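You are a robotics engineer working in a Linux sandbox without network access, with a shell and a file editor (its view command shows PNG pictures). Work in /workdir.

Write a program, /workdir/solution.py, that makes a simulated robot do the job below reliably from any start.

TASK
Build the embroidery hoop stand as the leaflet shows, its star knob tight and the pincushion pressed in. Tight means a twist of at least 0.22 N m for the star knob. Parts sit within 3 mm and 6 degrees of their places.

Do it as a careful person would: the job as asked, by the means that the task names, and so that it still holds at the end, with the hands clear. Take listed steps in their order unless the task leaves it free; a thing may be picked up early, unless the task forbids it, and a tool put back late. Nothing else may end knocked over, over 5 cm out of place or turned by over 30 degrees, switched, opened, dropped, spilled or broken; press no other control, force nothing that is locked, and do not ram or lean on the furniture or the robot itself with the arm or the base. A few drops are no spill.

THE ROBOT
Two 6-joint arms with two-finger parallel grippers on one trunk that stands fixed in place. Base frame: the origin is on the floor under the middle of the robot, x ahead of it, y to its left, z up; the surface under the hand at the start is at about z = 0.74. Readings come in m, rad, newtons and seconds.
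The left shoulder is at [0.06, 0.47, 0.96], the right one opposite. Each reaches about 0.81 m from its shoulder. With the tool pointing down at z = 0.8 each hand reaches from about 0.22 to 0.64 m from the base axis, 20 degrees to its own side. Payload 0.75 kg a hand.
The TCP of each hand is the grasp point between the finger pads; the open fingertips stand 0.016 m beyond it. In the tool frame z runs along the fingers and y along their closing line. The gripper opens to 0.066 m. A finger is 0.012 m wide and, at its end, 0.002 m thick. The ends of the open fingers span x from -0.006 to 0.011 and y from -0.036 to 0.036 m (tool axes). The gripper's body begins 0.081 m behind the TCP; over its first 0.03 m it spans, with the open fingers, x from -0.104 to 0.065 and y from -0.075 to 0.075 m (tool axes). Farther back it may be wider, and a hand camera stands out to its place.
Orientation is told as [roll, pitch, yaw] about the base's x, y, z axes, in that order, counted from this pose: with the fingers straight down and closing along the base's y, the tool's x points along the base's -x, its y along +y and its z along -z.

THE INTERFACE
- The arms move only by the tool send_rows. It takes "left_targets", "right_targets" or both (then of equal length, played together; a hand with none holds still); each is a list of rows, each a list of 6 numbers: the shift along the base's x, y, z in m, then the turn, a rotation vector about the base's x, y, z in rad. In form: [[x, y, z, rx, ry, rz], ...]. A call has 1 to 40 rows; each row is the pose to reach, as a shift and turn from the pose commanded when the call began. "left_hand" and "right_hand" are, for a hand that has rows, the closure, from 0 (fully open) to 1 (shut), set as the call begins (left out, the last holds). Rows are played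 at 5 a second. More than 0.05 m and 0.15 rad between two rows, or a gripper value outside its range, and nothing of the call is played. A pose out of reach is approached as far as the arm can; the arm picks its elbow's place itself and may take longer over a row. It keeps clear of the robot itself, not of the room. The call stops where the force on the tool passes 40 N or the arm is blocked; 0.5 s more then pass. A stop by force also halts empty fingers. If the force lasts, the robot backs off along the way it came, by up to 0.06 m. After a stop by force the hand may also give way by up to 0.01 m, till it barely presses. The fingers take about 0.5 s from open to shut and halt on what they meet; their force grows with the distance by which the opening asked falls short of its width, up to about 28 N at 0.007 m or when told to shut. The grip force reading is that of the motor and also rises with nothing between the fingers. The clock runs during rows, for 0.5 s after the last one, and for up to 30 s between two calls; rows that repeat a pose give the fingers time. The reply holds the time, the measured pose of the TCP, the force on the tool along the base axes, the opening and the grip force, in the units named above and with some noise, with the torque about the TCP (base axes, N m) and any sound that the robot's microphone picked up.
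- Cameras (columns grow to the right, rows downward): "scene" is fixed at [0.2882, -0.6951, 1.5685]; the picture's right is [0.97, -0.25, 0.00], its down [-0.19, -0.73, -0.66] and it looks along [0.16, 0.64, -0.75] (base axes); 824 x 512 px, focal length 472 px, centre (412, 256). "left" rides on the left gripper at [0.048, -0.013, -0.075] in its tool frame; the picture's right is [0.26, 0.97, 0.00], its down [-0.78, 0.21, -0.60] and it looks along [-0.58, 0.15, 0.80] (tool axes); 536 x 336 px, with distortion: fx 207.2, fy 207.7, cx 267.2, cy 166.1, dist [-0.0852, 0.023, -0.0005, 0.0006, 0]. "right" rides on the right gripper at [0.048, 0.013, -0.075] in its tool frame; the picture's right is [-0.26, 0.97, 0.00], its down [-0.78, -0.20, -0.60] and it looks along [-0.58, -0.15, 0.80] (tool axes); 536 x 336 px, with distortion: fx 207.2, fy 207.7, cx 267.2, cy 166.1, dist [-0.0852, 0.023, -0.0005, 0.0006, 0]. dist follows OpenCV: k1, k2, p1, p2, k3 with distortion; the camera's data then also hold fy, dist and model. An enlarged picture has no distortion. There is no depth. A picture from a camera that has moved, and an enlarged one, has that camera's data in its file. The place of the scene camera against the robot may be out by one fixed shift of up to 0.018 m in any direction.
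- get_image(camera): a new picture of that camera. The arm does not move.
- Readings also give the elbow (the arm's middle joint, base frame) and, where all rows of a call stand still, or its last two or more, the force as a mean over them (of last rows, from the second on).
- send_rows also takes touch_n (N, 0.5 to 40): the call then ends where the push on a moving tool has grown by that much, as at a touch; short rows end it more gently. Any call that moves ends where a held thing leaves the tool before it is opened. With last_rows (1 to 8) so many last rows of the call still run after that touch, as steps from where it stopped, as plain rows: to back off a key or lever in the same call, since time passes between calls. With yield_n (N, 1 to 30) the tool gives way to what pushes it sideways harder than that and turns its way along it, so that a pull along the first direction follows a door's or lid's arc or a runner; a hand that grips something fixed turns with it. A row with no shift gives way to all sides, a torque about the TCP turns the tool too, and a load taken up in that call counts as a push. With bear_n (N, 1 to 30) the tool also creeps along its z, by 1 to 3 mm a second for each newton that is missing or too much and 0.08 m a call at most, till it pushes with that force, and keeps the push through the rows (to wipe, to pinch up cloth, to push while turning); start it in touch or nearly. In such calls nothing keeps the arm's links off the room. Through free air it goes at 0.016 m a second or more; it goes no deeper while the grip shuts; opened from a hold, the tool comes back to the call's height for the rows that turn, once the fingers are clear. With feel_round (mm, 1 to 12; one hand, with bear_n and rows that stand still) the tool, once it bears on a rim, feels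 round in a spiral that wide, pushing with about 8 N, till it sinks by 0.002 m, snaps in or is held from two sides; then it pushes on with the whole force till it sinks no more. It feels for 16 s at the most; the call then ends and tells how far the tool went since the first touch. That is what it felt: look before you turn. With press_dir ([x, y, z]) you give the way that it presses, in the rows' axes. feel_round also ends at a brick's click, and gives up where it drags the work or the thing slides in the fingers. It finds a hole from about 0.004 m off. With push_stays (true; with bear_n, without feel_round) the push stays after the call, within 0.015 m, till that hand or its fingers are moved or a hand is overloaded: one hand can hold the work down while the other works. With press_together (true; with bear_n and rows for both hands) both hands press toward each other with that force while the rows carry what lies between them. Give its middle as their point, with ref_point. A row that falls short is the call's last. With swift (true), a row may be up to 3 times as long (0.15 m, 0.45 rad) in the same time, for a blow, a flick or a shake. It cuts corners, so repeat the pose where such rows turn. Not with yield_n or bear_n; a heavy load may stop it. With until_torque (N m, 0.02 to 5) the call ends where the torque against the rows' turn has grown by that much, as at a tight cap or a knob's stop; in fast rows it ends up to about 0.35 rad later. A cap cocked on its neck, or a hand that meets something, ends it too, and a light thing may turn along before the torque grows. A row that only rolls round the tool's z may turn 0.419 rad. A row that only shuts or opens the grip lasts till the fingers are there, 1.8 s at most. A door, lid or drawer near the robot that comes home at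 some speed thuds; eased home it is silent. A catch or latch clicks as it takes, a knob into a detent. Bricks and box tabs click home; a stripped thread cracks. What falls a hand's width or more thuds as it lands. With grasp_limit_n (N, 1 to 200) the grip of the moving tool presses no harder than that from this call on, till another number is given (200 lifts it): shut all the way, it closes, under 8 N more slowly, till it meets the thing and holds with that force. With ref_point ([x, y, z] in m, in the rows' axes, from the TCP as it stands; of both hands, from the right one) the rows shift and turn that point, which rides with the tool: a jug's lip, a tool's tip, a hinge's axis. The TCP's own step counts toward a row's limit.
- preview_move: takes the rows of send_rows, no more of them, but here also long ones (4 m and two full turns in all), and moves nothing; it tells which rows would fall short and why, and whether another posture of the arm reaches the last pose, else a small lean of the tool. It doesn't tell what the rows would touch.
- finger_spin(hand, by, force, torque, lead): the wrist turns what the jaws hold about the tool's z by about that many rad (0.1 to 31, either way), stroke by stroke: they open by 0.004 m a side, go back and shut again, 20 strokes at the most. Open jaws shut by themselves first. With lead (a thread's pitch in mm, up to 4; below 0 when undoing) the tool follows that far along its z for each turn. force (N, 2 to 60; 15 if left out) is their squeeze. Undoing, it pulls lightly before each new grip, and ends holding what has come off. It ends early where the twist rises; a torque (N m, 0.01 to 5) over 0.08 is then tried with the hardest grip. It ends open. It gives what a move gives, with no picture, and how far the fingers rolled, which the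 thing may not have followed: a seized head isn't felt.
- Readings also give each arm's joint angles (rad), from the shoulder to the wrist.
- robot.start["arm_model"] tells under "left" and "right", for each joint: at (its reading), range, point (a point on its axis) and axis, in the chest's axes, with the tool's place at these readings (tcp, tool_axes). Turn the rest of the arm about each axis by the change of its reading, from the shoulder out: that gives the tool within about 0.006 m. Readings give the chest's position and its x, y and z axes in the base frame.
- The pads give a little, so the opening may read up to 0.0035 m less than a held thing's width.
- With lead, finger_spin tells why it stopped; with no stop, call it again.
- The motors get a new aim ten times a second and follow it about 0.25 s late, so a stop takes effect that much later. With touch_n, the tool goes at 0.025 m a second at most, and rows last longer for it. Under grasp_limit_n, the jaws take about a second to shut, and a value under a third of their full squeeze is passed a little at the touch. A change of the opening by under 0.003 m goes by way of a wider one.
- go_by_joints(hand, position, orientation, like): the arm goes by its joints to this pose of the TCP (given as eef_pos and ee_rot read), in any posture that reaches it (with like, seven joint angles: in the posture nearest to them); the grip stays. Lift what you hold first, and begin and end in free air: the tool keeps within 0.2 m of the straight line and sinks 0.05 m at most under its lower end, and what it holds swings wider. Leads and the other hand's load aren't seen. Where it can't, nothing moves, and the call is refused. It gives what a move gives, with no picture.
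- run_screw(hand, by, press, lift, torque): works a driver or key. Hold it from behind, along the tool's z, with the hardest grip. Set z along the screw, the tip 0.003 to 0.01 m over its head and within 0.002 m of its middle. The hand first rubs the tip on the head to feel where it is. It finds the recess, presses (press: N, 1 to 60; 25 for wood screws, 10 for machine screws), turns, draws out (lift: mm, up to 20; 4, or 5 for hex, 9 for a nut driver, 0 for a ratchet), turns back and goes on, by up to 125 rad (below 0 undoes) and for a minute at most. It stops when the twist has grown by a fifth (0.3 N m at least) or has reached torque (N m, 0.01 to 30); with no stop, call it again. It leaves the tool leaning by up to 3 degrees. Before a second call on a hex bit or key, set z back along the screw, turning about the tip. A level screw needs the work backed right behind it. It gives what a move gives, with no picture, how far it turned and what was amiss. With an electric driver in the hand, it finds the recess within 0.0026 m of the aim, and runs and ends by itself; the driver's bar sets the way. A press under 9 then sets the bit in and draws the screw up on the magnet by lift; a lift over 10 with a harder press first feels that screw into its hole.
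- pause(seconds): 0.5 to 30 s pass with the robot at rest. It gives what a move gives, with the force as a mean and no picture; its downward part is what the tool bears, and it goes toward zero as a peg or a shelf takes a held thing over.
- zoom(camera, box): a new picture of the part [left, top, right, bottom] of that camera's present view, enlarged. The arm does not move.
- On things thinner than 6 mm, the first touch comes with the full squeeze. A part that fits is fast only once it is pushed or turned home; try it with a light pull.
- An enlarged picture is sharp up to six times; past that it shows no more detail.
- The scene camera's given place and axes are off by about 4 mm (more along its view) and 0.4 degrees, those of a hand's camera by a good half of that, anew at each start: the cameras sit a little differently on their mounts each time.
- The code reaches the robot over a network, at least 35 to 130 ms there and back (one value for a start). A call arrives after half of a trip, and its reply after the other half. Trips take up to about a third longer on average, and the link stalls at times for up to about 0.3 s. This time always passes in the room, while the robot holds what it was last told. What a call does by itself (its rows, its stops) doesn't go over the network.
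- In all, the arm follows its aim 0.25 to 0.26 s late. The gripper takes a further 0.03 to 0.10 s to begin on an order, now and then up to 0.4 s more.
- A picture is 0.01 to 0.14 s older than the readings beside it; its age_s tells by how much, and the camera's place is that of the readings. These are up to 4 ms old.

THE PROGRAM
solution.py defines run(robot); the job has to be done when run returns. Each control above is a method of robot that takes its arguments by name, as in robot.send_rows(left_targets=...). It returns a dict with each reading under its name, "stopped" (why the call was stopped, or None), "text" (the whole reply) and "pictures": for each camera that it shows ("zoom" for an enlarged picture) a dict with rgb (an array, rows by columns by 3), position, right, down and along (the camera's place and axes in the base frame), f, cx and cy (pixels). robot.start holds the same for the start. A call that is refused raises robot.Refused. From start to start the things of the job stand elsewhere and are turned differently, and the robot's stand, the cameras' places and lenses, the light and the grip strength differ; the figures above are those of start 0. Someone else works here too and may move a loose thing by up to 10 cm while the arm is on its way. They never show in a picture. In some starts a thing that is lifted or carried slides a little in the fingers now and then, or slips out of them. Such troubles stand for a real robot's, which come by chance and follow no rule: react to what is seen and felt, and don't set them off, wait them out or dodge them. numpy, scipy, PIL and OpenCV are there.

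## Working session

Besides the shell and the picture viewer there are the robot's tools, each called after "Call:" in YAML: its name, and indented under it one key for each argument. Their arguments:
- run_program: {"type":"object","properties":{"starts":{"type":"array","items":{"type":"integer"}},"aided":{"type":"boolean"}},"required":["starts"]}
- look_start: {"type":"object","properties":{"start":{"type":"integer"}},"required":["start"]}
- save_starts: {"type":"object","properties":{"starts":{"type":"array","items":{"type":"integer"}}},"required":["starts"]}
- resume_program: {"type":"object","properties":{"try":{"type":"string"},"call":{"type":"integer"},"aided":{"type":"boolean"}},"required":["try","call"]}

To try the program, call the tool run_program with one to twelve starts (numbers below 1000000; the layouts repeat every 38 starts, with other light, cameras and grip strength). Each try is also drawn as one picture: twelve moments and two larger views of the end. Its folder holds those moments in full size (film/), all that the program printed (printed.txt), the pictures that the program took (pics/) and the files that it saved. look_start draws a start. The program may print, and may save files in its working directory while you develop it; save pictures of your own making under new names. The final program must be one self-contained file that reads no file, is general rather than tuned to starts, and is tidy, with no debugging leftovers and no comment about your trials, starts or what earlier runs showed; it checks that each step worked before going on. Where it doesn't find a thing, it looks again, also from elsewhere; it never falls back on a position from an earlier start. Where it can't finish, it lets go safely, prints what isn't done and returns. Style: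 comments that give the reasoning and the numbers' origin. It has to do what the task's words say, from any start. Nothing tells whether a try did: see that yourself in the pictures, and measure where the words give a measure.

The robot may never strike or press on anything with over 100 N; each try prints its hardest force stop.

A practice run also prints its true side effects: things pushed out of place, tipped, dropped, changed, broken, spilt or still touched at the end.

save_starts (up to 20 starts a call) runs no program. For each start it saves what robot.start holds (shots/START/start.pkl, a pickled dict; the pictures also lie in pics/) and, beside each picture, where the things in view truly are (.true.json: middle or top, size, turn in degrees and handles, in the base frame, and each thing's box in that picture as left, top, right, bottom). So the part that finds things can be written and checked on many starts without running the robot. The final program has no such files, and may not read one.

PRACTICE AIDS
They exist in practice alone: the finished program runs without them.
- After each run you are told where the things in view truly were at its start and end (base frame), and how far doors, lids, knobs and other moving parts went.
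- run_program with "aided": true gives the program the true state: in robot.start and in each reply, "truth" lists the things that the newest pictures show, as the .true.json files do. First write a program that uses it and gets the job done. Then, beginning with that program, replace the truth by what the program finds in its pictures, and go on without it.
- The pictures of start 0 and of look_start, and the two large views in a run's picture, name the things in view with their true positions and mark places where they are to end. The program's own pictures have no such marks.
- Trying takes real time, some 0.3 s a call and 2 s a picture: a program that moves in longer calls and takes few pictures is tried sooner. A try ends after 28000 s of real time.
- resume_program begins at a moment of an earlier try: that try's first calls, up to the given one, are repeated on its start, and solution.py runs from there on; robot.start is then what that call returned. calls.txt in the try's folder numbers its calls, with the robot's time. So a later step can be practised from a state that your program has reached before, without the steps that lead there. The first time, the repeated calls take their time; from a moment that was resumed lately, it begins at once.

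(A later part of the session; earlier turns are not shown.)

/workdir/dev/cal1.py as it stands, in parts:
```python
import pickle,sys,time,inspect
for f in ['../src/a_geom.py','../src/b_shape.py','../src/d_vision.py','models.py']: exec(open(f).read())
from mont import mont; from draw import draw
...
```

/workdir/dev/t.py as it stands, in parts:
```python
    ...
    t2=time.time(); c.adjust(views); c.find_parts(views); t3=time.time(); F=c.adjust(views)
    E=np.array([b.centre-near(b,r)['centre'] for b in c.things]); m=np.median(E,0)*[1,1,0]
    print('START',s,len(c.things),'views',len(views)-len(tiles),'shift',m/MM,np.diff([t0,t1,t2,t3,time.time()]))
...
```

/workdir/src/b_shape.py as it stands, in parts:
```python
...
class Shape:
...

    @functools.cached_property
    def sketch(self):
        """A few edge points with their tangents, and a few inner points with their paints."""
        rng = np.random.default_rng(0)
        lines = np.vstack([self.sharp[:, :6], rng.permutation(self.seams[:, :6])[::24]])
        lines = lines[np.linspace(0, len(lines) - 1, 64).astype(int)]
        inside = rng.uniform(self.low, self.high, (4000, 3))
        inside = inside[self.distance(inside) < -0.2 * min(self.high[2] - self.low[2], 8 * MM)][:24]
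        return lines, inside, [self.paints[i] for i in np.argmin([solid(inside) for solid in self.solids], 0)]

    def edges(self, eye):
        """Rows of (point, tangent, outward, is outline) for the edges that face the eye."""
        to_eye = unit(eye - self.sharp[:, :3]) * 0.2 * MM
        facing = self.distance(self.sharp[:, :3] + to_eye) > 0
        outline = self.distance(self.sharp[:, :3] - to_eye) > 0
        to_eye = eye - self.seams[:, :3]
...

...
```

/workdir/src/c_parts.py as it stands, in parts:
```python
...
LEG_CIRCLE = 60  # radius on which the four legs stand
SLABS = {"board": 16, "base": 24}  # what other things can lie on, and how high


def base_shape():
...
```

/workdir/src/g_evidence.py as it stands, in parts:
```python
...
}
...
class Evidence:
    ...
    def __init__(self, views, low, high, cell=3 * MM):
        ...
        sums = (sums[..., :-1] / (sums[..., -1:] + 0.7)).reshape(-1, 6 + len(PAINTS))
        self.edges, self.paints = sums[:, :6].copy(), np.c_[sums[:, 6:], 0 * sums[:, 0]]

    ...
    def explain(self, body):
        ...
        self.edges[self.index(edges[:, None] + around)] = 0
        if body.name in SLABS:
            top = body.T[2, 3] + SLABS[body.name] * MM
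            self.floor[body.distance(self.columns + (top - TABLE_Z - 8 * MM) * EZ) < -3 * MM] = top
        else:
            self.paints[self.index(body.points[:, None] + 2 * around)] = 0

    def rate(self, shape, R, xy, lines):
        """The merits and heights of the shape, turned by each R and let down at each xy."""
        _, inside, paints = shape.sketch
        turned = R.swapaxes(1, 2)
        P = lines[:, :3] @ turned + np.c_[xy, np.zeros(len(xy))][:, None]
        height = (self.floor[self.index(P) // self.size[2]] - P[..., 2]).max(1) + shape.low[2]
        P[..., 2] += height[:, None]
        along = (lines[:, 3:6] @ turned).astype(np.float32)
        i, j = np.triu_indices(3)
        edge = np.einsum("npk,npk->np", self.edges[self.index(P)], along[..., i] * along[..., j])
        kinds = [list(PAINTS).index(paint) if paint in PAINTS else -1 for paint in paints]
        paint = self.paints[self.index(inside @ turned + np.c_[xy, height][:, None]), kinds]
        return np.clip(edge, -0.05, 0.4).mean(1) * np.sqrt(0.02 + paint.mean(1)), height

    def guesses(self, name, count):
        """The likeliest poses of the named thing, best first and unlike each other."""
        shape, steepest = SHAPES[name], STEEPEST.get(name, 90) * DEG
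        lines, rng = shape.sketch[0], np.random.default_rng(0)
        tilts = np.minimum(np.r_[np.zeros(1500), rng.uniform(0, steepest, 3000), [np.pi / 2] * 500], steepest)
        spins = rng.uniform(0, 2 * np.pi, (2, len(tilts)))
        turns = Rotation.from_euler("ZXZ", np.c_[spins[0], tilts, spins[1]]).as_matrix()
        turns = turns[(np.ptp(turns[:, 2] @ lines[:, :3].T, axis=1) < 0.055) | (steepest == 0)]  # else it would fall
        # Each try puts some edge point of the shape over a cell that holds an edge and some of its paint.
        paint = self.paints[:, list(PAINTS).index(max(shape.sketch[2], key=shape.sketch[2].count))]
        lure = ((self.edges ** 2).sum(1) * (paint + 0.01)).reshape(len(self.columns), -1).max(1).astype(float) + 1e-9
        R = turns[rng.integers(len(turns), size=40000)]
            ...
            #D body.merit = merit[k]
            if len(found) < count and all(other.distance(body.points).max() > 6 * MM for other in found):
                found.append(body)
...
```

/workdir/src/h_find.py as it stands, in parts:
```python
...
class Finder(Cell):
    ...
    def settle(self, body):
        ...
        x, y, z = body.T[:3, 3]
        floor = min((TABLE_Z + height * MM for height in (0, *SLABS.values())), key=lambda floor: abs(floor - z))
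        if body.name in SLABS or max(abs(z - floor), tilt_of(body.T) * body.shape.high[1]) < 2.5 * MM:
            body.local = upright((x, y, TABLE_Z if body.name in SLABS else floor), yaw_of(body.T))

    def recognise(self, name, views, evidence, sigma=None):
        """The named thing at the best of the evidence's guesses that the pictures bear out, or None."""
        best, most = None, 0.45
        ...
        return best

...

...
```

View /workdir/pics/a.png

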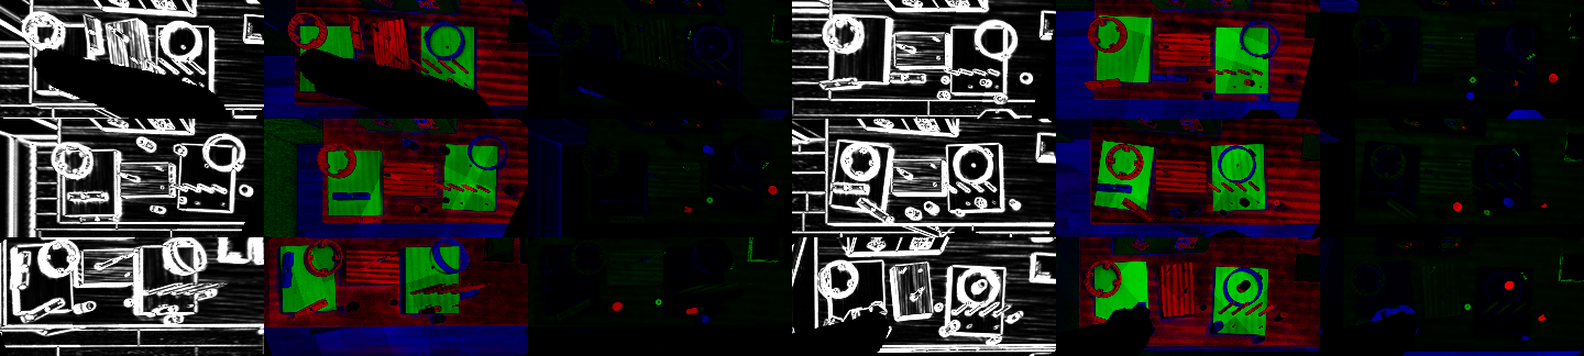

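```bash
cd /workdir && python - <<'E'
p='src/b_shape.py'; s=open(p).read()
a=s.index('    @functools.cached_property'); b=s.index('    def edges(self, eye)')
s=s[:a]+'''    @functools.cached_property
    def sketch(self):
        """A few edge points with their tangents, the main paint, and 32 points each within and just round the shape."""
        rng = np.random.default_rng(0)
        lines = np.vstack([self.sharp[:, :6], rng.permutation(self.seams[:, :6])[::24]])
        gap = 3 * MM + 0.03 * self.radius
        points = rng.uniform(self.low - gap * np.array([2, 2, 0]), self.high + gap * np.array([2, 2, 0]), (6000, 3))
        distance = self.distance(points)
        inside = points[distance < -1.2 * MM]
        paints = np.array(self.paints)[np.argmin([solid(inside) for solid in self.solids], 0)]
        paint = max(self.paints, key=lambda paint: inside[paints == paint, 2].sum())  # what is on top shows most
        spots = np.vstack([inside[paints == paint][:32], points[(distance > gap) & (distance < 2 * gap)][:32]])
        return lines[np.linspace(0, len(lines) - 1, 64).astype(int)], paint, spots

'''+s[b:]
open(p,'w').write(s)

p='src/g_evidence.py'; s=open(p).read()
a=s.index('        if body.name in SLABS:'); b=s.index('    def guesses(')
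s=s[:a]+'''        if body.name in SLABS:
            columns = body.distance(self.columns + 8 * MM * EZ) < -3 * MM
            self.floor[columns] = TABLE_Z + SLABS[body.name] * MM
            self.paints.reshape(len(columns), self.size[2], -1)[columns, :int(SLABS[body.name] * MM / self.cell) + 1] = 0
        else:
            self.paints[self.index(body.points[:, None] + 2 * around), list(PAINTS).index(body.shape.sketch[1])] = 0

    def painted(self, shape, R, at):
        """How much more of the shape's paint there is within it than round it, at each pose."""
        _, paint, spots = shape.sketch
        likeness = self.paints[self.index(spots @ R.swapaxes(-1, -2) + at[..., None, :]), list(PAINTS).index(paint)]
        return np.maximum(likeness[..., :32].mean(-1) - 0.6 * likeness[..., 32:].mean(-1), 0)

    def rate(self, shape, R, xy, lines):
        """The merits and heights of the shape, turned by each R and let down at each xy."""
        turned = R.swapaxes(1, 2)
        P = lines[:, :3] @ turned + np.c_[xy, np.zeros(len(xy))][:, None]
        height = (self.floor[self.index(P) // self.size[2]] - P[..., 2]).max(1) + shape.low[2]
        P[..., 2] += height[:, None]
        along = (lines[:, 3:6] @ turned).astype(np.float32)
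        i, j = np.triu_indices(3)
        edge = np.einsum("npk,npk->np", self.edges[self.index(P)], along[..., i] * along[..., j])
        return np.clip(edge, -0.05, 0.5).mean(1) * (0.02 + self.painted(shape, R, np.c_[xy, height])), height

'''+s[b:]
s=s.replace("< 0.055) | (steepest == 0)]","< 0.055) | (tilts == 0)]")
s=s.replace("list(PAINTS).index(max(shape.sketch[2], key=shape.sketch[2].count))]","list(PAINTS).index(shape.sketch[1])]")
s=s.replace("sums[:, :6].copy(), np.c_[sums[:, 6:], 0 * sums[:, 0]]","sums[:, :6].copy(), sums[:, 6:].copy()")
s=s.replace("((self.edges ** 2).sum(1) * (paint + 0.01))","(length(self.edges) * (paint + 0.02) ** 2)")
s=s.replace("max() > 6 * MM for other","max() > 1.5 * self.cell for other")
open(p,'w').write(s)

p='src/h_find.py'; s=open(p).read()
a=s.index('    def recognise('); b=s.index('    def adjust(')
s=s[:a]+'''    def recognise(self, name, views, evidence, sigma=None):
        """The named thing at the best of the evidence's guesses that the pictures bear out, or None."""
        guesses = evidence.guesses(name, 6 if name == "knob" else 3)
        if name not in SLABS:  # the cells tell a small thing's place better than its lean
            at = guesses[0].centre * [1, 1, 0]
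            at[2] = evidence.floor[evidence.index(at) // evidence.size[2]]
            level = upright(at) @ pose(swing(guesses[0].T[:3, 2], EZ) @ guesses[0].T[:3, :3])
            guesses += [Body(name, SHAPES[name], shifted(level, -sunk * MM * EZ)) for sunk in {0, TENONS.get(name, 0)}]
        best, most = None, 0.5
        for body in guesses:
            worth = [view.holds(view.project(body.points)[0]).mean() * view.f / length(view.eye - body.centre)
                     for view in views]
            seeing = [views[i] for i in np.argsort(worth)[-8:] if worth[i] > 0]
            doubt = spread(2.5, 2.5 * MM / body.shape.radius / DEG) if sigma is None else sigma
            search(seeing, [body], body, doubt if sigma is not None else self.freedom(body), self.things, (3, 1.5, 0.8))
            share, found = Fit(seeing, [body], {body: doubt}, self.things, (2.5, 1.5, 1, 0.6)).support(body)
            paint = evidence.painted(body.shape, body.T[:3, :3], body.T[:3, 3])
            #D log('      guess', name, '%.3f %.2f %d paint %.2f' % (getattr(body, 'merit', 0), share, found, paint), body.centre / MM, 'tilt %.0f' % (tilt_of(body.T) / DEG))
            if share + 0.3 * paint > most and found > 15 and paint > 0.08:
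                best, most = body, share + 0.3 * paint
        return best

'''+s[b:]
s=s.replace('''        floor = min((TABLE_Z + height * MM for height in (0, *SLABS.values())), key=lambda floor: abs(floor - z))
''','''        heights = (0, *SLABS.values(), SLABS["board"] - TENONS.get(body.name, 0))
        floor = min((TABLE_Z + height * MM for height in heights), key=lambda floor: abs(floor - z))
''').replace("tilt_of(body.T) * body.shape.high[1]) < 2.5 * MM","tilt_of(body.T) * body.shape.radius) < 2.5 * MM")
open(p,'w').write(s)
p='src/c_parts.py'; s=open(p).read()
s=s.replace('''what other things can lie on, and how high
''','''what other things can lie on, and how high
TENONS = {"leg": 11, "pincushion": 10}  # what can stand in a hole, and how deep
''')
open(p,'w').write(s)
E
cd dev && sed -i "s/E=np.array(\[b.centre-near(b,r)\['centre'\] for b in c.things\])/E=np.array([(b.centre-near(b,r)['centre'])*[1,1,b.name!='board'] for b in c.things])/" t.py && cp t.py det.py && export OMP_NUM_THREADS=1 && (python det.py 14 0 1 3 5 6 > /tmp/a.txt & python det.py 7 9 10 11 12 17 > /tmp/b.txt; wait; cat /tmp/a.txt /tmp/b.txt)
```

```text
      guess board 0.101 0.81 319 paint 0.37 [ 483.96 -238.28  750.16] tilt 0
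      guess board 0.079 0.52 268 paint 0.25 [ 518.55 -204.61  744.16] tilt 1
      guess board 0.072 0.55 274 paint 0.31 [ 541.99 -236.45  747.67] tilt 1
      guess board 0.098 0.81 316 paint 0.09 [ 479.28 -242.67  755.03] tilt 0
      guess board 0.090 0.80 262 paint 0.01 [ 487.13 -235.4   746.96] tilt 0
      guess board 0.078 0.67 291 paint 0.03 [ 537.47 -237.34  748.63] tilt 2
      guess base 0.058 0.80 407 paint 0.24 [546.48  23.06 778.68] tilt 0
      guess base 0.057 0.80 406 paint 0.26 [546.05  22.49 779.2 ] tilt 0
      guess base 0.055 0.38 221 paint 0.29 [588.67  34.84 773.28] tilt 1
mount [-0.2  -4.71  3.43  0.06  0.01 -0.04] [  0.83 287.18]
   orient left 0.25 39 [-24.5   -6.23  21.7   -9.56  -8.21   1.22] [19.16 21.86 23.77  2.72  3.7   3.02]
   orient left 0.35 25 [ 61.93 -92.91  40.19   6.27   7.46   2.96] [20.74 21.35 23.95  2.48  3.77  3.08]
   orient left 0.50 20 [-37.47  -9.02 -11.89  -8.5   -0.63  -4.3 ] [19.83 22.26 24.1   3.    3.42  3.06]
   orient left 0.30 9 [32.24 -6.78  6.92 -0.07 -1.8   1.25] [19.83 19.83 18.82  2.4   3.81  3.07]
   orient left 0.68 63 [ 1.2  19.64 21.44  4.    0.05 -0.47] [21.37 20.46 23.93  3.34  3.17  3.02]
   orient left 0.66 129 [ 9.71 -0.09 -3.19 -0.87  1.01 -2.18] [4.03 3.88 3.87 0.91 0.8  0.73]
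   orient left 0.58 60 [ 15.83  -0.88 -10.73   0.36  -0.74  -1.72] [4.25 4.79 3.54 0.93 0.94 0.43]
   orient left 0.61 71 [-13.68  -3.76 -11.91  -1.12  -4.69   0.4 ] [5.72 5.96 2.88 0.93 1.37 0.64]
   orient left 0.40 29 [-1.19 -5.48  4.17  1.49  0.88 -0.7 ] [3.38 3.09 2.55 0.49 0.55 0.45]
   orient left 0.80 1 [ 4.33  5.5   0.98  0.4  -0.6  -0.27] [7.38 6.03 3.06 1.08 1.1  0.47]
   orient left 0.00 0 [0. 0. 0. 0. 0. 0.] [4.96 4.54 2.39 0.97 0.76 0.51]
   orient left 0.78 4 [ 8.95  5.98 -4.16  1.2  -0.48  0.14] [4.92 3.1  3.96 0.54 0.64 0.41]
   orient left 0.58 60 [ 15.83  -0.88 -10.73   0.36  -0.74  -1.72] [4.25 4.79 3.54 0.93 0.94 0.43]
   orient left 0.59 69 [-15.46   0.58 -14.46  -1.38  -1.94  -0.62] [3.28 3.95 2.56 0.64 0.71 0.51]
mount [-0.33 -0.77  2.12 -0.05 -0.01  0.09] [  0.82 287.64]
   orient right 0.68 138 [ -2.87 -13.31  -2.12   5.4    3.82   0.  ] [19.18 21.83 23.75  2.73  3.69  3.02]
   orient right 0.76 120 [-11.73  16.5    1.02  -1.72   0.8    1.56] [7.22 6.86 2.93 1.42 1.51 0.6 ]
   orient right 0.78 111 [-4.13 10.34  1.76 -1.73  0.36  0.14] [2.37 2.42 1.65 0.62 0.65 0.53]
   orient right 0.85 175 [-10.32  12.05  -2.49  -1.98  -0.65   0.21] [3.06 2.16 1.8  0.47 0.53 0.38]
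   orient right 0.68 189 [-10.12   0.36   4.26  -0.46   0.79   0.4 ] [2.42 2.37 1.63 0.46 0.43 0.37]
   orient right 0.63 144 [-0.89 -0.21  3.66 -0.56  0.26 -0.  ] [1.98 2.12 1.59 0.53 0.51 0.38]
   orient right 0.65 121 [-2.38  0.25 -4.82 -0.56 -0.01  0.27] [1.83 2.28 2.23 0.52 0.53 0.38]
   orient right 0.73 172 [-5.17  2.52 -0.48 -1.11 -1.26  0.09] [1.93 2.23 1.39 0.58 0.52 0.39]
   orient right 0.63 144 [-0.22 -1.27  3.18 -0.18  0.12 -0.13] [1.68 1.69 1.46 0.44 0.44 0.37]
   orient right 0.65 121 [-0.46 -1.07 -3.9   0.18  0.06  0.36] [1.47 1.74 1.94 0.41 0.44 0.37]
      guess outer hoop 0.257 0.70 937 paint 0.51 [ 558.66 -242.69  763.69] tilt 1
      guess outer hoop 0.227 0.69 947 paint 0.51 [ 555.17 -240.7   763.71] tilt 1
      guess outer hoop 0.207 0.70 982 paint 0.52 [ 557.91 -242.53  763.72] tilt 1
      guess outer hoop 0.000 0.70 951 paint 0.52 [ 558.48 -242.66  763.69] tilt 1
      guess inner hoop 0.122 0.59 621 paint 0.31 [617.   400.94 753.43] tilt 1
      guess inner hoop 0.113 0.59 613 paint 0.29 [618.6  403.57 751.55] tilt 1
      guess inner hoop 0.092 0.52 551 paint 0.31 [616.51 400.17 754.01] tilt 1
      guess inner hoop 0.000 0.59 613 paint 0.30 [618.81 403.9  751.31] tilt 1
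      guess pincushion 0.184 0.64 25 paint 0.47 [ 295.14 -192.33  763.22] tilt 9
      guess pincushion 0.049 0.66 24 paint 0.47 [ 295.01 -192.41  763.34] tilt 10
      guess pincushion 0.041 0.60 27 paint 0.44 [ 295.4  -194.64  765.49] tilt 24
      guess pincushion 0.000 0.56 29 paint 0.45 [ 295.17 -191.94  762.66] tilt 4
      guess pincushion 0.000 0.57 39 paint 0.41 [ 294.89 -192.52  753.95] tilt 7
      guess spool 0.054 0.55 130 paint 0.05 [ 353.35 -287.2   777.99] tilt 1
      guess spool 0.041 0.55 132 paint 0.07 [ 353.26 -287.37  777.26] tilt 1
      guess spool 0.009 0.25 51 paint 0.20 [ 350.48 -282.77  768.98] tilt 101
      guess spool 0.000 0.56 131 paint 0.06 [ 353.28 -287.27  777.28] tilt 1
      guess column 0.061 0.34 81 paint 0.16 [367.8  -79.7  763.96] tilt 37
      guess column 0.061 0.30 42 paint 0.24 [400.36 183.68 762.05] tilt 75
      guess column 0.058 0.28 45 paint 0.26 [363.37 180.18 763.86] tilt 38
      guess column 0.000 0.32 74 paint 0.07 [369.74 -83.62 754.64] tilt 6
      guess dark arm 0.107 0.37 130 paint 0.37 [400.95 184.25 758.12] tilt 21
      guess dark arm 0.095 0.38 136 paint 0.38 [401.59 184.04 760.7 ] tilt 32
      guess dark arm 0.086 0.37 131 paint 0.37 [403.91 186.34 756.17] tilt 19
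      guess dark arm 0.000 0.32 110 paint 0.20 [405.06 174.86 748.29] tilt 4
      guess knob 0.165 0.49 104 paint 0.38 [363.96 -73.86 756.41] tilt 134
      guess knob 0.156 0.50 105 paint 0.37 [363.95 -73.85 756.29] tilt 133
      guess knob 0.082 0.54 89 paint 0.41 [363.91 -70.02 751.08] tilt 41
      guess knob 0.067 0.49 106 paint 0.38 [364.08 -74.37 756.35] tilt 137
      guess knob 0.054 0.53 89 paint 0.38 [365.02 -74.46 754.09] tilt 23
      guess knob 0.053 0.49 104 paint 0.40 [363.83 -74.2  756.22] tilt 134
      guess knob 0.000 0.60 106 paint 0.34 [363.83 -71.83 750.07] tilt 1
      guess leg 0.032 0.29 70 paint 0.27 [467.4    7.09 772.03] tilt 91
      guess leg 0.022 0.31 49 paint 0.31 [597.51  83.83 773.7 ] tilt 93
      guess leg 0.020 0.23 61 paint 0.34 [522.02  26.64 776.68] tilt 88
      guess leg 0.000 0.06 16 paint 0.22 [471.36  20.26 809.33] tilt 1
      guess leg 0.000 0.05 12 paint 0.30 [466.33  18.11 799.12] tilt 1
      guess leg 0.032 0.29 70 paint 0.27 [467.4    7.09 772.03] tilt 91
      guess leg 0.022 0.31 49 paint 0.31 [597.51  83.83 773.7 ] tilt 93
      guess leg 0.020 0.23 61 paint 0.34 [522.02  26.64 776.68] tilt 88
      guess leg 0.000 0.06 16 paint 0.22 [471.36  20.26 809.33] tilt 1
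      guess leg 0.000 0.05 12 paint 0.30 [466.33  18.11 799.12] tilt 1
      guess leg 0.032 0.29 70 paint 0.27 [467.4    7.09 772.03] tilt 91
      guess leg 0.022 0.31 49 paint 0.31 [597.51  83.83 773.7 ] tilt 93
      guess leg 0.020 0.23 61 paint 0.34 [522.02  26.64 776.68] tilt 88
      guess leg 0.000 0.06 16 paint 0.22 [471.36  20.26 809.33] tilt 1
      guess leg 0.000 0.05 12 paint 0.30 [466.33  18.11 799.12] tilt 1
      guess leg 0.032 0.29 70 paint 0.27 [467.4    7.09 772.03] tilt 91
      guess leg 0.022 0.31 49 paint 0.31 [597.51  83.83 773.7 ] tilt 93
      guess leg 0.020 0.23 61 paint 0.34 [522.02  26.64 776.68] tilt 88
      guess leg 0.000 0.06 16 paint 0.22 [471.36  20.26 809.33] tilt 1
      guess leg 0.000 0.05 12 paint 0.30 [466.33  18.11 799.12] tilt 1
      guess pale arm 0.083 0.24 124 paint 0.39 [500.37 -11.56 784.6 ] tilt 66
      guess pale arm 0.079 0.23 116 paint 0.40 [497.88  23.58 779.68] tilt 95
      guess pale arm 0.077 0.16 88 paint 0.36 [499.68  -0.56 784.11] tilt 58
      guess pale arm 0.000 0.19 87 paint 0.27 [501.66  -6.86 771.23] tilt 2
      guess washer 0.111 0.36 18 paint 0.16 [ 562.1  -579.94  751.34] tilt 59
      guess washer 0.099 0.60 36 paint 0.16 [ 565.73 -535.28  752.19] tilt 130
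      guess washer 0.096 0.46 24 paint 0.15 [ 563.57 -572.78  752.78] tilt 126
      guess washer 0.000 0.16 10 paint 0.11 [ 561.5  -576.68  743.72] tilt 12
START 14 8 views 12 shift [-10.9    5.55   0.  ] [ 3.54  1.34 20.54  0.57]
    board 0.82; board 0.82; base 0.36 ERR [ 9. 10.  2.] tilt 0/0; outer hoop 0.74 ERR [ -3. -11.  -0.] tilt 0/0; inner hoop 0.59 ERR [11. 12. -9.] tilt 0/0; pincushion 0.63 ERR [-2.  1.  3.] tilt 12/0; knob 0.62; washer 0.61 ERR [ 219. -530.   10.] tilt 131/0
      guess board 0.250 0.76 465 paint 0.63 [ 483.71 -243.11  741.53] tilt 0
      guess board 0.158 0.75 328 paint 0.45 [536.84 299.76 739.96] tilt 0
      guess board 0.138 0.76 465 paint 0.57 [ 483.71 -243.13  741.56] tilt 0
      guess board 0.186 0.76 465 paint 0.00 [ 483.7  -243.14  741.58] tilt 0
      guess board 0.158 0.75 328 paint 0.45 [536.84 299.75 739.96] tilt 0
      guess board 0.129 0.55 331 paint 0.20 [ 477.22 -252.24  756.16] tilt 1
      guess base 0.106 0.76 498 paint 0.33 [529.17  12.1  781.38] tilt 0
      guess base 0.080 0.76 499 paint 0.33 [529.17  12.1  781.38] tilt 0
      guess base 0.080 0.76 482 paint 0.33 [529.16  12.1  781.37] tilt 0
mount [-0.65  1.03  1.25  0.03 -0.   -0.04] [  0.83 283.68]
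   orient left 0.71 136 [ 7.02 -7.85  0.97 -0.56  0.52  2.99] [19.16 21.82 23.68  2.72  3.7   3.02]
   orient left 0.79 88 [-5.18 -8.88 -5.74  1.71 -0.92  0.04] [7.13 6.85 2.81 1.45 1.53 0.55]
   orient left 0.77 62 [ 3.03 -2.85  1.53 -0.37  0.69  0.77] [2.34 2.44 1.7  0.62 0.66 0.57]
   orient left 0.72 82 [ 0.71  1.88  1.75 -0.04 -0.68  0.4 ] [2.81 2.02 1.99 0.44 0.51 0.38]
   orient left 0.68 143 [-3.27 -2.85 -0.1  -0.23 -0.12  0.04] [2.36 2.19 1.75 0.46 0.44 0.37]
   orient left 0.77 176 [-0.81 -4.42  5.81  0.96  0.72  0.66] [1.95 2.11 1.65 0.52 0.51 0.38]
   orient left 0.71 97 [ 1.93 -0.66  1.48 -0.2  -0.2   0.08] [1.61 1.95 2.18 0.44 0.47 0.37]
   orient left 0.68 118 [ 1.46  2.28  0.17 -0.5  -0.32 -0.09] [1.55 1.63 1.28 0.44 0.43 0.38]
mount [ 1.75  0.2  -3.92 -0.06 -0.02  0.1 ] [  0.82 255.58]
   orient right 0.74 100 [  4.06 -19.28   0.97   0.44   0.07  -0.73] [19.15 21.82 23.7   2.72  3.7   3.02]
   orient right 0.79 65 [ 1.49  1.93 -0.32  0.08  0.43  0.33] [7.23 6.97 2.9  1.43 1.52 0.57]
   orient right 0.81 56 [ 1.85  2.34  0.13 -0.03 -0.05 -0.17] [2.63 2.7  1.89 0.67 0.69 0.59]
   orient right 0.79 78 [ 0.1   0.7  -0.23 -0.23 -0.14 -0.07] [3.17 2.41 1.97 0.5  0.55 0.38]
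   orient right 0.83 135 [-0.46  1.91  0.17 -0.12 -0.03 -0.03] [2.52 2.46 1.79 0.51 0.46 0.37]
   orient right 0.69 123 [-0.08  0.4   0.65  0.2   0.02 -0.1 ] [2.08 2.17 1.63 0.55 0.52 0.39]
   orient right 0.75 101 [-0.02 -0.62 -1.68  0.09  0.04 -0.  ] [1.7  2.04 2.27 0.45 0.49 0.37]
   orient right 0.73 121 [ 0.27  1.07 -0.14 -0.11 -0.02  0.01] [1.65 1.73 1.29 0.44 0.44 0.39]
      guess outer hoop 0.224 0.70 961 paint 0.46 [ 575.05 -328.55  760.5 ] tilt 10
      guess outer hoop 0.194 0.72 1004 paint 0.44 [ 575.25 -329.7   760.31] tilt 10
      guess outer hoop 0.186 0.78 1070 paint 0.46 [ 575.6  -330.6   760.13] tilt 10
      guess outer hoop 0.000 0.37 515 paint 0.19 [ 571.09 -332.36  761.4 ] tilt 3
      guess inner hoop 0.203 0.68 615 paint 0.39 [600.09 365.78 763.42] tilt 0
      guess inner hoop 0.110 0.68 615 paint 0.39 [600.09 365.77 763.42] tilt 0
      guess inner hoop 0.099 0.68 613 paint 0.40 [600.08 365.77 763.42] tilt 0
      guess inner hoop 0.000 0.68 615 paint 0.39 [600.09 365.77 763.43] tilt 0
      guess pincushion 0.305 0.73 106 paint 0.73 [ 401.04 -465.64  763.49] tilt 3
      guess pincushion 0.262 0.74 110 paint 0.70 [ 401.06 -465.58  763.32] tilt 2
      guess pincushion 0.084 0.73 108 paint 0.71 [ 400.93 -465.55  763.37] tilt 3
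      guess pincushion 0.000 0.63 93 paint 0.69 [ 400.27 -468.39  759.67] tilt 2
      guess pincushion 0.000 0.61 87 paint 0.62 [ 401.21 -465.85  750.07] tilt 2
      guess spool 0.071 0.66 192 paint 0.07 [ 379.26 -289.37  776.57] tilt 3
      guess spool 0.018 0.68 212 paint 0.08 [ 379.33 -289.77  776.23] tilt 1
      guess spool 0.017 0.34 104 paint 0.15 [ 378.68 -291.82  780.39] tilt 59
      guess spool 0.000 0.69 216 paint 0.06 [ 379.38 -289.82  776.3 ] tilt 1
      guess column 0.144 0.55 175 paint 0.32 [ 308.72 -343.74  761.89] tilt 24
      guess column 0.069 0.38 116 paint 0.22 [402.15 128.7  760.72] tilt 98
      guess column 0.068 0.38 120 paint 0.18 [403.95 118.77 763.78] tilt 96
      guess column 0.000 0.66 212 paint 0.23 [ 308.14 -349.26  757.28] tilt 1
      guess dark arm 0.142 0.65 403 paint 0.39 [404.75  91.33 745.75] tilt 1
      guess dark arm 0.125 0.65 403 paint 0.38 [404.75  91.34 745.75] tilt 2
      guess dark arm 0.083 0.65 403 paint 0.38 [404.75  91.33 745.75] tilt 1
      guess dark arm 0.000 0.65 403 paint 0.39 [404.75  91.32 745.77] tilt 1
      guess knob 0.237 0.73 170 paint 0.58 [322.04 -83.12 749.54] tilt 2
      guess knob 0.226 0.71 169 paint 0.53 [322.39 -83.21 749.49] tilt 3
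      guess knob 0.097 0.45 144 paint 0.57 [321.15 -87.15 756.72] tilt 139
      guess knob 0.077 0.52 165 paint 0.58 [321.67 -83.57 756.71] tilt 179
      guess knob 0.074 0.71 163 paint 0.57 [321.71 -82.69 749.27] tilt 5
      guess knob 0.000 0.72 170 paint 0.57 [322.12 -83.25 749.64] tilt 2
      guess leg 0.066 0.26 24 paint 0.11 [516.41  91.91 761.25] tilt 96
      guess leg 0.062 0.26 53 paint 0.48 [509.04 -70.46 774.08] tilt 86
      guess leg 0.062 0.40 75 paint 0.28 [462.36 -67.27 766.1 ] tilt 101
      guess leg 0.000 0.11 21 paint 0.23 [513.47  91.61 807.74] tilt 1
      guess leg 0.000 0.14 23 paint 0.28 [514.56  88.56 798.32] tilt 1
      guess leg 0.066 0.26 24 paint 0.11 [516.41  91.91 761.25] tilt 96
      guess leg 0.062 0.26 53 paint 0.48 [509.04 -70.46 774.08] tilt 86
      guess leg 0.062 0.40 75 paint 0.28 [462.36 -67.27 766.1 ] tilt 101
      guess leg 0.000 0.11 21 paint 0.23 [513.47  91.61 807.74] tilt 1
      guess leg 0.000 0.14 23 paint 0.28 [514.56  88.56 798.32] tilt 1
      guess leg 0.066 0.26 24 paint 0.11 [516.41  91.91 761.25] tilt 96
      guess leg 0.062 0.26 53 paint 0.48 [509.04 -70.46 774.08] tilt 86
      guess leg 0.062 0.40 75 paint 0.28 [462.36 -67.27 766.1 ] tilt 101
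      guess leg 0.000 0.11 21 paint 0.23 [513.47  91.61 807.74] tilt 1
      guess leg 0.000 0.14 23 paint 0.28 [514.56  88.56 798.32] tilt 1
      guess leg 0.066 0.26 24 paint 0.11 [516.41  91.91 761.25] tilt 96
      guess leg 0.062 0.26 53 paint 0.48 [509.04 -70.46 774.08] tilt 86
      guess leg 0.062 0.40 75 paint 0.28 [462.36 -67.27 766.1 ] tilt 101
      guess leg 0.000 0.11 21 paint 0.23 [513.47  91.61 807.74] tilt 1
      guess leg 0.000 0.14 23 paint 0.28 [514.56  88.56 798.32] tilt 1
      guess pale arm 0.124 0.67 312 paint 0.41 [376.35 393.01 755.18] tilt 25
      guess pale arm 0.117 0.60 242 paint 0.42 [376.   394.17 753.03] tilt 17
      guess pale arm 0.085 0.28 126 paint 0.39 [511.88  48.55 781.68] tilt 103
      guess pale arm 0.000 0.48 194 paint 0.41 [375.45 393.51 748.12] tilt 2
      guess washer 0.274 0.76 151 paint 0.54 [395.42 -85.48 743.65] tilt 1
      guess washer 0.000 0.75 150 paint 0.54 [395.41 -85.47 743.63] tilt 3
START 0 12 views 16 shift [  5.2  -14.99   0.  ] [ 3.83  1.12 21.07  0.96]
    board 0.81; board 0.77 ERR [3. 3. 0.] tilt 0/0; base 0.70; outer hoop 0.79; inner hoop 0.72 ERR [4. 1. 0.] tilt 0/0; pincushion 0.68; spool 0.70; column 0.67; dark arm 0.67; knob 0.70; pale arm 0.72 ERR [ 3.  5. -1.] tilt 25/25; washer 0.73
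      guess board 0.175 0.76 246 paint 0.52 [ 493.07 -330.19  735.71] tilt 0
< truncated lines 185-879 >
.... 4.] tilt 2/0; spool 0.73; column 0.68; dark arm 0.76; knob 0.65; pale arm 0.76; washer 0.77
      guess board 0.218 0.71 373 paint 0.52 [ 472.17 -245.56  744.37] tilt 1
      guess board 0.129 0.39 213 paint 0.54 [512.64 290.21 766.88] tilt 3
      guess board 0.123 0.38 209 paint 0.52 [537.16 265.83 734.05] tilt 1
      guess board 0.211 0.67 346 paint 0.20 [ 465.15 -233.84  756.11] tilt 1
      guess board 0.130 0.38 211 paint 0.54 [511.63 290.66 767.75] tilt 3
      guess board 0.122 0.37 202 paint 0.49 [531.24 268.17 741.58] tilt 0
      guess base 0.070 0.66 410 paint 0.24 [511.77  50.7  789.3 ] tilt 0
      guess base 0.043 0.39 241 paint 0.23 [477.74   4.93 785.97] tilt 0
      guess base 0.042 0.53 331 paint 0.23 [502.63  62.35 804.15] tilt 2
mount [-2.67  0.09  2.76  0.08 -0.03 -0.16] [  0.83 293.62]
   orient left 0.63 40 [ 31.4   -1.31 -23.94  -2.89   1.31   2.99] [19.17 21.86 23.73  2.72  3.7   3.02]
   orient left 0.73 36 [36.89 -8.45 -8.98  1.81  5.68  2.7 ] [20.72 21.37 24.02  2.49  3.77  3.08]
   orient left 0.00 0 [0. 0. 0. 0. 0. 0.] [ 7.61  8.91 12.24  1.55  1.86  0.99]
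   orient left 0.69 17 [ 15.3  -11.95   6.62   1.87   1.05  -0.19] [9.14 9.38 9.46 1.77 2.14 0.71]
   orient left 0.57 76 [-3.35  8.14  2.33 -0.87  0.67  0.44] [ 9.73  9.43 12.26  1.98  1.94  0.79]
   orient left 0.57 83 [-4.29  6.58  6.97 -0.3   0.58  0.59] [ 9.68  9.97 12.97  1.87  1.95  0.86]
   orient left 0.74 62 [ 5.19  4.52  5.87 -1.47 -0.07 -0.28] [ 9.25 11.61 14.74  1.87  2.29  0.97]
   orient left 0.56 85 [ 1.    3.07  0.6   0.16 -0.67 -0.31] [3.48 3.53 3.13 0.63 0.81 0.62]
   orient left 0.55 44 [-0.7  -2.66 12.3   1.22  1.98 -0.87] [4.1  3.61 2.96 0.9  0.87 0.46]
   orient left 0.00 0 [0. 0. 0. 0. 0. 0.] [3.69 2.68 2.5  0.66 0.8  0.58]
   orient left 0.53 13 [ 0.12 -0.94  1.93 -0.22  0.44  0.08] [4.52 2.6  3.4  0.47 0.69 0.44]
   orient left 0.57 76 [-6.74  1.38 -4.25  0.39  0.78  0.62] [4.23 2.84 2.5  0.53 0.68 0.43]
   orient left 0.60 87 [ 0.1   1.85 -1.13  0.58  0.75 -0.09] [2.38 2.23 2.63 0.51 0.54 0.43]
   orient left 0.56 86 [ 1.89  0.7   0.38  0.14 -0.06 -0.56] [2.45 2.46 1.62 0.54 0.59 0.45]
mount [-0.13 -1.72  0.68 -0.04 -0.02  0.1 ] [  0.83 283.69]
   orient right 0.68 127 [27.83  8.91  1.81  3.62  3.79  1.81] [19.17 21.84 23.72  2.72  3.7   3.02]
   orient right 0.76 135 [1.53 1.96 0.31 0.51 1.74 0.25] [7.31 6.82 2.85 1.42 1.51 0.6 ]
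   orient right 0.83 127 [ 0.57 -1.15 -1.28 -0.57  0.52 -0.22] [2.56 2.41 1.66 0.61 0.65 0.54]
   orient right 0.78 132 [-5.07 -0.33 -2.76  0.46 -0.28 -0.07] [3.2  2.16 1.93 0.47 0.54 0.38]
   orient right 0.65 174 [ 1.11 -0.62 -0.74 -0.53  0.06 -0.03] [2.72 2.28 1.69 0.47 0.45 0.38]
   orient right 0.68 155 [-3.83  0.65 -0.3  -0.29 -0.37 -0.09] [1.98 2.06 1.56 0.52 0.52 0.38]
   orient right 0.65 112 [ 1.15 -0.53  0.63  0.31  0.16  0.22] [1.67 1.94 2.17 0.45 0.48 0.37]
   orient right 0.69 174 [ 0.4  -0.14  0.12  0.09  0.15 -0.02] [1.59 1.66 1.29 0.44 0.44 0.38]
      guess outer hoop 0.271 0.72 901 paint 0.56 [ 520.63 -235.48  762.95] tilt 0
      guess outer hoop 0.222 0.71 910 paint 0.56 [ 523.36 -235.5   762.96] tilt 0
      guess outer hoop 0.197 0.74 924 paint 0.54 [ 526.92 -238.44  762.97] tilt 0
      guess outer hoop 0.000 0.72 912 paint 0.56 [ 520.76 -235.43  762.98] tilt 0
      guess inner hoop 0.190 0.47 688 paint 0.41 [558.53 386.47 763.32] tilt 5
      guess inner hoop 0.171 0.65 915 paint 0.42 [559.73 386.53 766.62] tilt 0
      guess inner hoop 0.150 0.48 704 paint 0.40 [558.5  387.03 763.49] tilt 5
      guess inner hoop 0.000 0.57 790 paint 0.33 [568.32 381.86 753.93] tilt 1
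      guess pincushion 0.331 0.40 160 paint 0.59 [ 522.78 -242.43  770.12] tilt 131
      guess pincushion 0.285 0.62 54 paint 0.73 [ 520.05 -239.14  779.1 ] tilt 25
      guess pincushion 0.272 0.71 130 paint 0.78 [ 521.56 -240.54  770.84] tilt 1
      guess pincushion 0.000 0.71 141 paint 0.77 [ 521.38 -240.25  770.99] tilt 1
      guess pincushion 0.000 0.73 143 paint 0.80 [ 521.62 -240.82  770.28] tilt 0
      guess spool 0.111 0.39 131 paint 0.40 [ 384.87 -402.49  758.92] tilt 46
      guess spool 0.033 0.73 259 paint 0.21 [ 389.58 -410.55  760.66] tilt 3
      guess spool 0.028 0.39 130 paint 0.39 [ 384.87 -402.7   758.82] tilt 47
      guess spool 0.000 0.73 259 paint 0.18 [ 389.56 -410.49  760.71] tilt 3
      guess column 0.110 0.70 236 paint 0.26 [ 335.38 -113.71  774.54] tilt 0
      guess column 0.071 0.31 75 paint 0.22 [429.88 216.07 755.98] tilt 22
      guess column 0.068 0.35 52 paint 0.18 [ 284.86 -309.57  770.79] tilt 47
      guess column 0.000 0.73 245 paint 0.29 [ 335.35 -113.7   774.56] tilt 0
      guess dark arm 0.138 0.41 136 paint 0.42 [375.67 215.3  757.12] tilt 18
      guess dark arm 0.112 0.54 185 paint 0.43 [375.47 213.08 762.4 ] tilt 2
      guess dark arm 0.083 0.42 140 paint 0.41 [373.69 211.6  764.94] tilt 26
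      guess dark arm 0.000 0.41 134 paint 0.25 [371.87 215.55 747.62] tilt 1
      guess knob 0.105 0.57 62 paint 0.35 [ 285.04 -319.01  760.28] tilt 82
      guess knob 0.099 0.37 67 paint 0.28 [ 289.29 -319.51  760.78] tilt 152
      guess knob 0.077 0.31 14 paint 0.31 [ 232.9  -313.13  758.91] tilt 115
      guess knob 0.075 0.35 16 paint 0.31 [ 230.75 -277.42  762.44] tilt 113
      guess knob 0.073 0.35 16 paint 0.32 [ 232.14 -324.92  759.73] tilt 113
      guess knob 0.073 0.29 14 paint 0.32 [ 231.77 -304.27  761.44] tilt 115
      guess knob 0.000 0.43 48 paint 0.23 [ 284.22 -319.32  751.59] tilt 5
      guess leg 0.068 0.14 35 paint 0.44 [426.7   18.9  771.16] tilt 91
      guess leg 0.062 0.21 53 paint 0.41 [426.49  21.14 772.83] tilt 87
      guess leg 0.054 0.21 52 paint 0.43 [426.17  21.03 772.79] tilt 85
      guess leg 0.000 0.07 13 paint 0.17 [423.56  17.78 809.68] tilt 0
      guess leg 0.000 0.09 15 paint 0.32 [424.02  12.5  800.04] tilt 2
      guess leg 0.068 0.14 35 paint 0.44 [426.7   18.9  771.16] tilt 91
      guess leg 0.062 0.21 53 paint 0.41 [426.49  21.14 772.83] tilt 87
      guess leg 0.054 0.21 52 paint 0.43 [426.17  21.03 772.79] tilt 85
      guess leg 0.000 0.07 13 paint 0.17 [423.56  17.78 809.68] tilt 0
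      guess leg 0.000 0.09 15 paint 0.32 [424.02  12.5  800.04] tilt 2
      guess leg 0.068 0.14 35 paint 0.44 [426.7   18.9  771.16] tilt 91
      guess leg 0.062 0.21 53 paint 0.41 [426.49  21.14 772.83] tilt 87
      guess leg 0.054 0.21 52 paint 0.43 [426.17  21.03 772.79] tilt 85
      guess leg 0.000 0.07 13 paint 0.17 [423.56  17.78 809.68] tilt 0
      guess leg 0.000 0.09 15 paint 0.32 [424.02  12.5  800.04] tilt 2
      guess leg 0.068 0.14 35 paint 0.44 [426.7   18.9  771.16] tilt 91
      guess leg 0.062 0.21 53 paint 0.41 [426.49  21.14 772.83] tilt 87
      guess leg 0.054 0.21 52 paint 0.43 [426.17  21.03 772.79] tilt 85
      guess leg 0.000 0.07 13 paint 0.17 [423.56  17.78 809.68] tilt 0
      guess leg 0.000 0.09 15 paint 0.32 [424.02  12.5  800.04] tilt 2
      guess pale arm 0.104 0.53 215 paint 0.38 [347.73 359.78 769.73] tilt 2
      guess pale arm 0.099 0.54 215 paint 0.38 [347.73 359.77 769.58] tilt 2
      guess pale arm 0.085 0.54 215 paint 0.40 [347.72 359.79 769.61] tilt 2
      guess pale arm 0.000 0.47 132 paint 0.32 [341.46 358.41 750.84] tilt 4
      guess washer 0.327 0.79 155 paint 0.64 [444.52 -76.15 743.9 ] tilt 1
      guess washer 0.000 0.79 155 paint 0.64 [444.54 -76.16 743.88] tilt 1
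START 12 12 views 14 shift [24.67 11.96  0.  ] [ 3.46  1.23 19.71  0.93]
    board 0.83; board 0.75; base 0.57; outer hoop 0.74 ERR [ 3.  6. -0.] tilt 0/0; inner hoop 0.72; pincushion 0.74; spool 0.71; column 0.66; dark arm 0.62; knob 0.57 ERR [-2. -1.  1.] tilt 82/90; pale arm 0.53 ERR [-7.  1.  8.] tilt 0/0; washer 0.79
      guess board 0.213 0.69 332 paint 0.62 [ 428.73 -271.96  742.06] tilt 1
      guess board 0.189 0.73 415 paint 0.42 [476.37 282.13 732.83] tilt 0
      guess board 0.103 0.73 415 paint 0.42 [476.5  282.05 732.54] tilt 0
      guess board 0.189 0.73 415 paint 0.42 [476.39 282.11 732.78] tilt 0
      guess board 0.179 0.69 333 paint 0.02 [ 428.59 -271.76  742.37] tilt 1
      guess board 0.113 0.61 290 paint 0.57 [ 412.15 -254.81  768.69] tilt 2
      guess base 0.105 0.67 397 paint 0.35 [470.2   10.01 772.48] tilt 0
      guess base 0.060 0.60 365 paint 0.30 [457.07  27.28 803.66] tilt 2
      guess base 0.057 0.22 26 paint 0.33 [ 784.89 -669.56  785.81] tilt 1
mount [-0.83  0.41 -0.36  0.08  0.01 -0.16] [  0.83 277.42]
   orient left 0.75 109 [-2.18  4.92 -0.8   3.25 -2.08 -3.76] [19.15 21.85 23.76  2.73  3.69  3.02]
   orient left 0.72 79 [-2.16 -1.78 -0.27  0.36 -2.2   0.02] [6.89 6.69 2.8  1.41 1.47 0.55]
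   orient left 0.65 48 [ 1.01  0.5   3.07 -0.6   0.78  1.06] [2.53 2.61 1.84 0.65 0.68 0.63]
   orient left 0.71 76 [ 3.88 -1.54  1.36  0.37  0.55  0.22] [3.48 2.62 1.96 0.5  0.54 0.43]
   orient left 0.66 132 [-0.97  0.68 -1.01 -0.11 -0.02 -0.23] [2.8  2.72 1.95 0.49 0.47 0.39]
   orient left 0.77 156 [-2.11  1.88 -0.76 -0.08 -0.21  0.13] [2.26 2.46 1.76 0.56 0.52 0.44]
   orient left 0.80 94 [ 1.4  -0.91 -1.33  0.1   0.4  -0.12] [1.89 2.15 2.14 0.48 0.54 0.37]
   orient left 0.74 151 [-0.36  1.9   0.1  -0.14  0.01 -0.08] [1.66 2.08 1.32 0.49 0.44 0.41]
   orient left 0.68 52 [ 1.03  1.3   0.38 -0.24  0.17  0.11] [1.49 1.53 1.29 0.41 0.42 0.38]
mount [ 0.09 -1.97 -0.69 -0.06  0.01  0.15] [  0.83 280.47]
   orient right 0.72 118 [-6.82 10.28 -1.58  0.55 -0.23  2.02] [19.14 21.83 23.68  2.72  3.7   3.02]
   orient right 0.74 96 [ 1.41 -0.46  1.13  0.21 -0.52 -0.09] [7.12 6.75 2.83 1.43 1.51 0.56]
   orient right 0.82 65 [ 1.09 -1.89  1.4  -0.21  0.87 -0.14] [2.56 2.44 1.75 0.62 0.67 0.59]
   orient right 0.77 73 [ 0.96  1.38  0.51  0.    0.51 -0.06] [3.09 2.02 1.99 0.45 0.53 0.38]
   orient right 0.65 125 [ 3.    2.08  0.54 -0.25  0.63 -0.47] [2.49 2.2  1.67 0.46 0.45 0.37]
   orient right 0.72 121 [-3.68 -2.07 -3.89  0.16 -1.11  0.2 ] [2.39 2.61 1.65 0.58 0.54 0.39]
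   orient right 0.71 86 [ 0.89  2.84  2.03 -0.47  0.35  0.05] [1.82 2.35 2.31 0.47 0.5  0.38]
   orient right 0.75 146 [-0.54 -0.35 -0.1   0.04  0.05  0.04] [1.57 1.77 1.32 0.45 0.43 0.38]
   orient right 0.65 124 [ 3.66  2.98  1.48  0.06  0.69 -0.49] [1.61 1.51 1.44 0.42 0.4  0.36]
      guess outer hoop 0.189 0.67 682 paint 0.43 [ 463.9  -407.62  761.49] tilt 11
      guess outer hoop 0.172 0.66 675 paint 0.41 [ 464.06 -406.95  761.6 ] tilt 11
      guess outer hoop 0.156 0.66 674 paint 0.40 [ 464.32 -406.19  761.8 ] tilt 11
      guess outer hoop 0.000 0.52 365 paint 0.08 [ 466.22 -409.23  747.64] tilt 3
      guess inner hoop 0.275 0.73 1398 paint 0.56 [547.84 325.73 765.53] tilt 1
      guess inner hoop 0.163 0.73 1398 paint 0.55 [547.84 325.73 765.54] tilt 1
      guess inner hoop 0.154 0.73 1398 paint 0.56 [547.84 325.72 765.53] tilt 1
      guess inner hoop 0.000 0.73 1399 paint 0.56 [547.84 325.72 765.52] tilt 1
      guess pincushion 0.303 0.42 57 paint 0.76 [306.27 -87.5  763.16] tilt 34
      guess pincushion 0.083 0.52 72 paint 0.70 [304.38 -85.65 759.8 ] tilt 32
      guess pincushion 0.000 0.70 117 paint 0.68 [304.26 -86.61 764.12] tilt 2
      guess pincushion 0.000 0.50 86 paint 0.62 [303.64 -85.78 753.57] tilt 2
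      guess spool 0.130 0.64 281 paint 0.11 [ 533.63 -228.93  781.36] tilt 6
      guess spool 0.102 0.38 135 paint 0.39 [ 528.94 -222.4   774.84] tilt 44
      guess spool 0.000 0.69 305 paint 0.12 [ 534.28 -229.38  779.1 ] tilt 3
      guess column 0.094 0.29 78 paint 0.31 [406.45 312.43 778.94] tilt 113
      guess column 0.093 0.31 84 paint 0.23 [411.86 323.03 771.75] tilt 99
      guess column 0.085 0.42 35 paint 0.30 [ 246.92 -338.76  764.47] tilt 35
      guess column 0.000 0.15 37 paint 0.31 [409.2  311.52 770.49] tilt 1
      guess dark arm 0.232 0.79 420 paint 0.57 [412.07 285.13 762.8 ] tilt 1
      guess dark arm 0.199 0.79 403 paint 0.57 [412.03 285.13 762.79] tilt 0
      guess dark arm 0.088 0.79 414 paint 0.57 [412.06 285.13 762.8 ] tilt 1
      guess dark arm 0.000 0.78 441 paint 0.57 [412.04 285.15 762.83] tilt 0
      guess knob 0.110 0.50 48 paint 0.36 [ 270.71 -182.35  759.57] tilt 30
      guess knob 0.097 0.37 34 paint 0.33 [273.49 280.09 761.98] tilt 112
      guess knob 0.088 0.50 49 paint 0.36 [ 270.82 -182.42  759.51] tilt 30
      guess knob 0.085 0.38 43 paint 0.37 [ 270.8  -180.3   760.19] tilt 155
      guess knob 0.082 0.37 34 paint 0.35 [275.47 282.66 761.82] tilt 112
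      guess knob 0.080 0.35 24 paint 0.39 [248.67 274.69 755.98] tilt 83
      guess knob 0.000 0.39 34 paint 0.32 [ 269.75 -180.27  751.23] tilt 6
      guess leg 0.069 0.23 59 paint 0.43 [470.78  91.18 770.37] tilt 84
      guess leg 0.064 0.30 53 paint 0.02 [476.09  91.42 760.95] tilt 94
      guess leg 0.064 0.29 82 paint 0.00 [341.4  311.28 768.95] tilt 88
      guess leg 0.000 0.14 24 paint 0.18 [481.83  86.58 810.91] tilt 1
      guess leg 0.000 0.11 16 paint 0.23 [471.97  94.66 799.24] tilt 2
      guess leg 0.069 0.23 59 paint 0.43 [470.78  91.18 770.37] tilt 84
      guess leg 0.064 0.30 53 paint 0.02 [476.09  91.42 760.95] tilt 94
      guess leg 0.064 0.29 82 paint 0.00 [341.4  311.28 768.95] tilt 88
      guess leg 0.000 0.14 24 paint 0.18 [481.83  86.58 810.91] tilt 1
      guess leg 0.000 0.11 16 paint 0.23 [471.97  94.66 799.24] tilt 2
      guess leg 0.069 0.23 59 paint 0.43 [470.78  91.18 770.37] tilt 84
      guess leg 0.064 0.30 53 paint 0.02 [476.09  91.42 760.95] tilt 94
      guess leg 0.064 0.29 82 paint 0.00 [341.4  311.28 768.95] tilt 88
      guess leg 0.000 0.14 24 paint 0.18 [481.83  86.58 810.91] tilt 1
      guess leg 0.000 0.11 16 paint 0.23 [471.97  94.66 799.24] tilt 2
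      guess leg 0.069 0.23 59 paint 0.43 [470.78  91.18 770.37] tilt 84
      guess leg 0.064 0.30 53 paint 0.02 [476.09  91.42 760.95] tilt 94
      guess leg 0.064 0.29 82 paint 0.00 [341.4  311.28 768.95] tilt 88
      guess leg 0.000 0.14 24 paint 0.18 [481.83  86.58 810.91] tilt 1
      guess leg 0.000 0.11 16 paint 0.23 [471.97  94.66 799.24] tilt 2
      guess pale arm 0.176 0.79 539 paint 0.48 [333.82 360.91 762.33] tilt 1
      guess pale arm 0.142 0.79 539 paint 0.48 [333.81 360.91 762.34] tilt 1
      guess pale arm 0.123 0.79 540 paint 0.48 [333.79 360.92 762.34] tilt 0
      guess pale arm 0.000 0.79 540 paint 0.48 [333.78 360.92 762.35] tilt 0
      guess washer 0.239 0.76 187 paint 0.44 [320.42  -7.46 743.47] tilt 1
      guess washer 0.077 0.75 186 paint 0.44 [320.41  -7.39 743.58] tilt 1
      guess washer 0.071 0.75 186 paint 0.44 [320.44  -7.43 743.48] tilt 1
      guess washer 0.000 0.75 186 paint 0.45 [320.43  -7.44 743.47] tilt 1
START 17 12 views 16 shift [-4.34  7.45  0.  ] [ 3.45  1.07 19.98  0.98]
    board 0.78; board 0.84; base 0.69; outer hoop 0.71 ERR [-13.   0.   0.] tilt 10/10; inner hoop 0.75; pincushion 0.74 ERR [-1.  0.  4.] tilt 2/0; spool 0.67 ERR [-0. -1.  1.] tilt 3/0; column 0.43 ERR [  3. -10.   6.] tilt 36/0; dark arm 0.80; knob 0.52 ERR [-4.  1.  2.] tilt 26/54; pale arm 0.80; washer 0.81
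```

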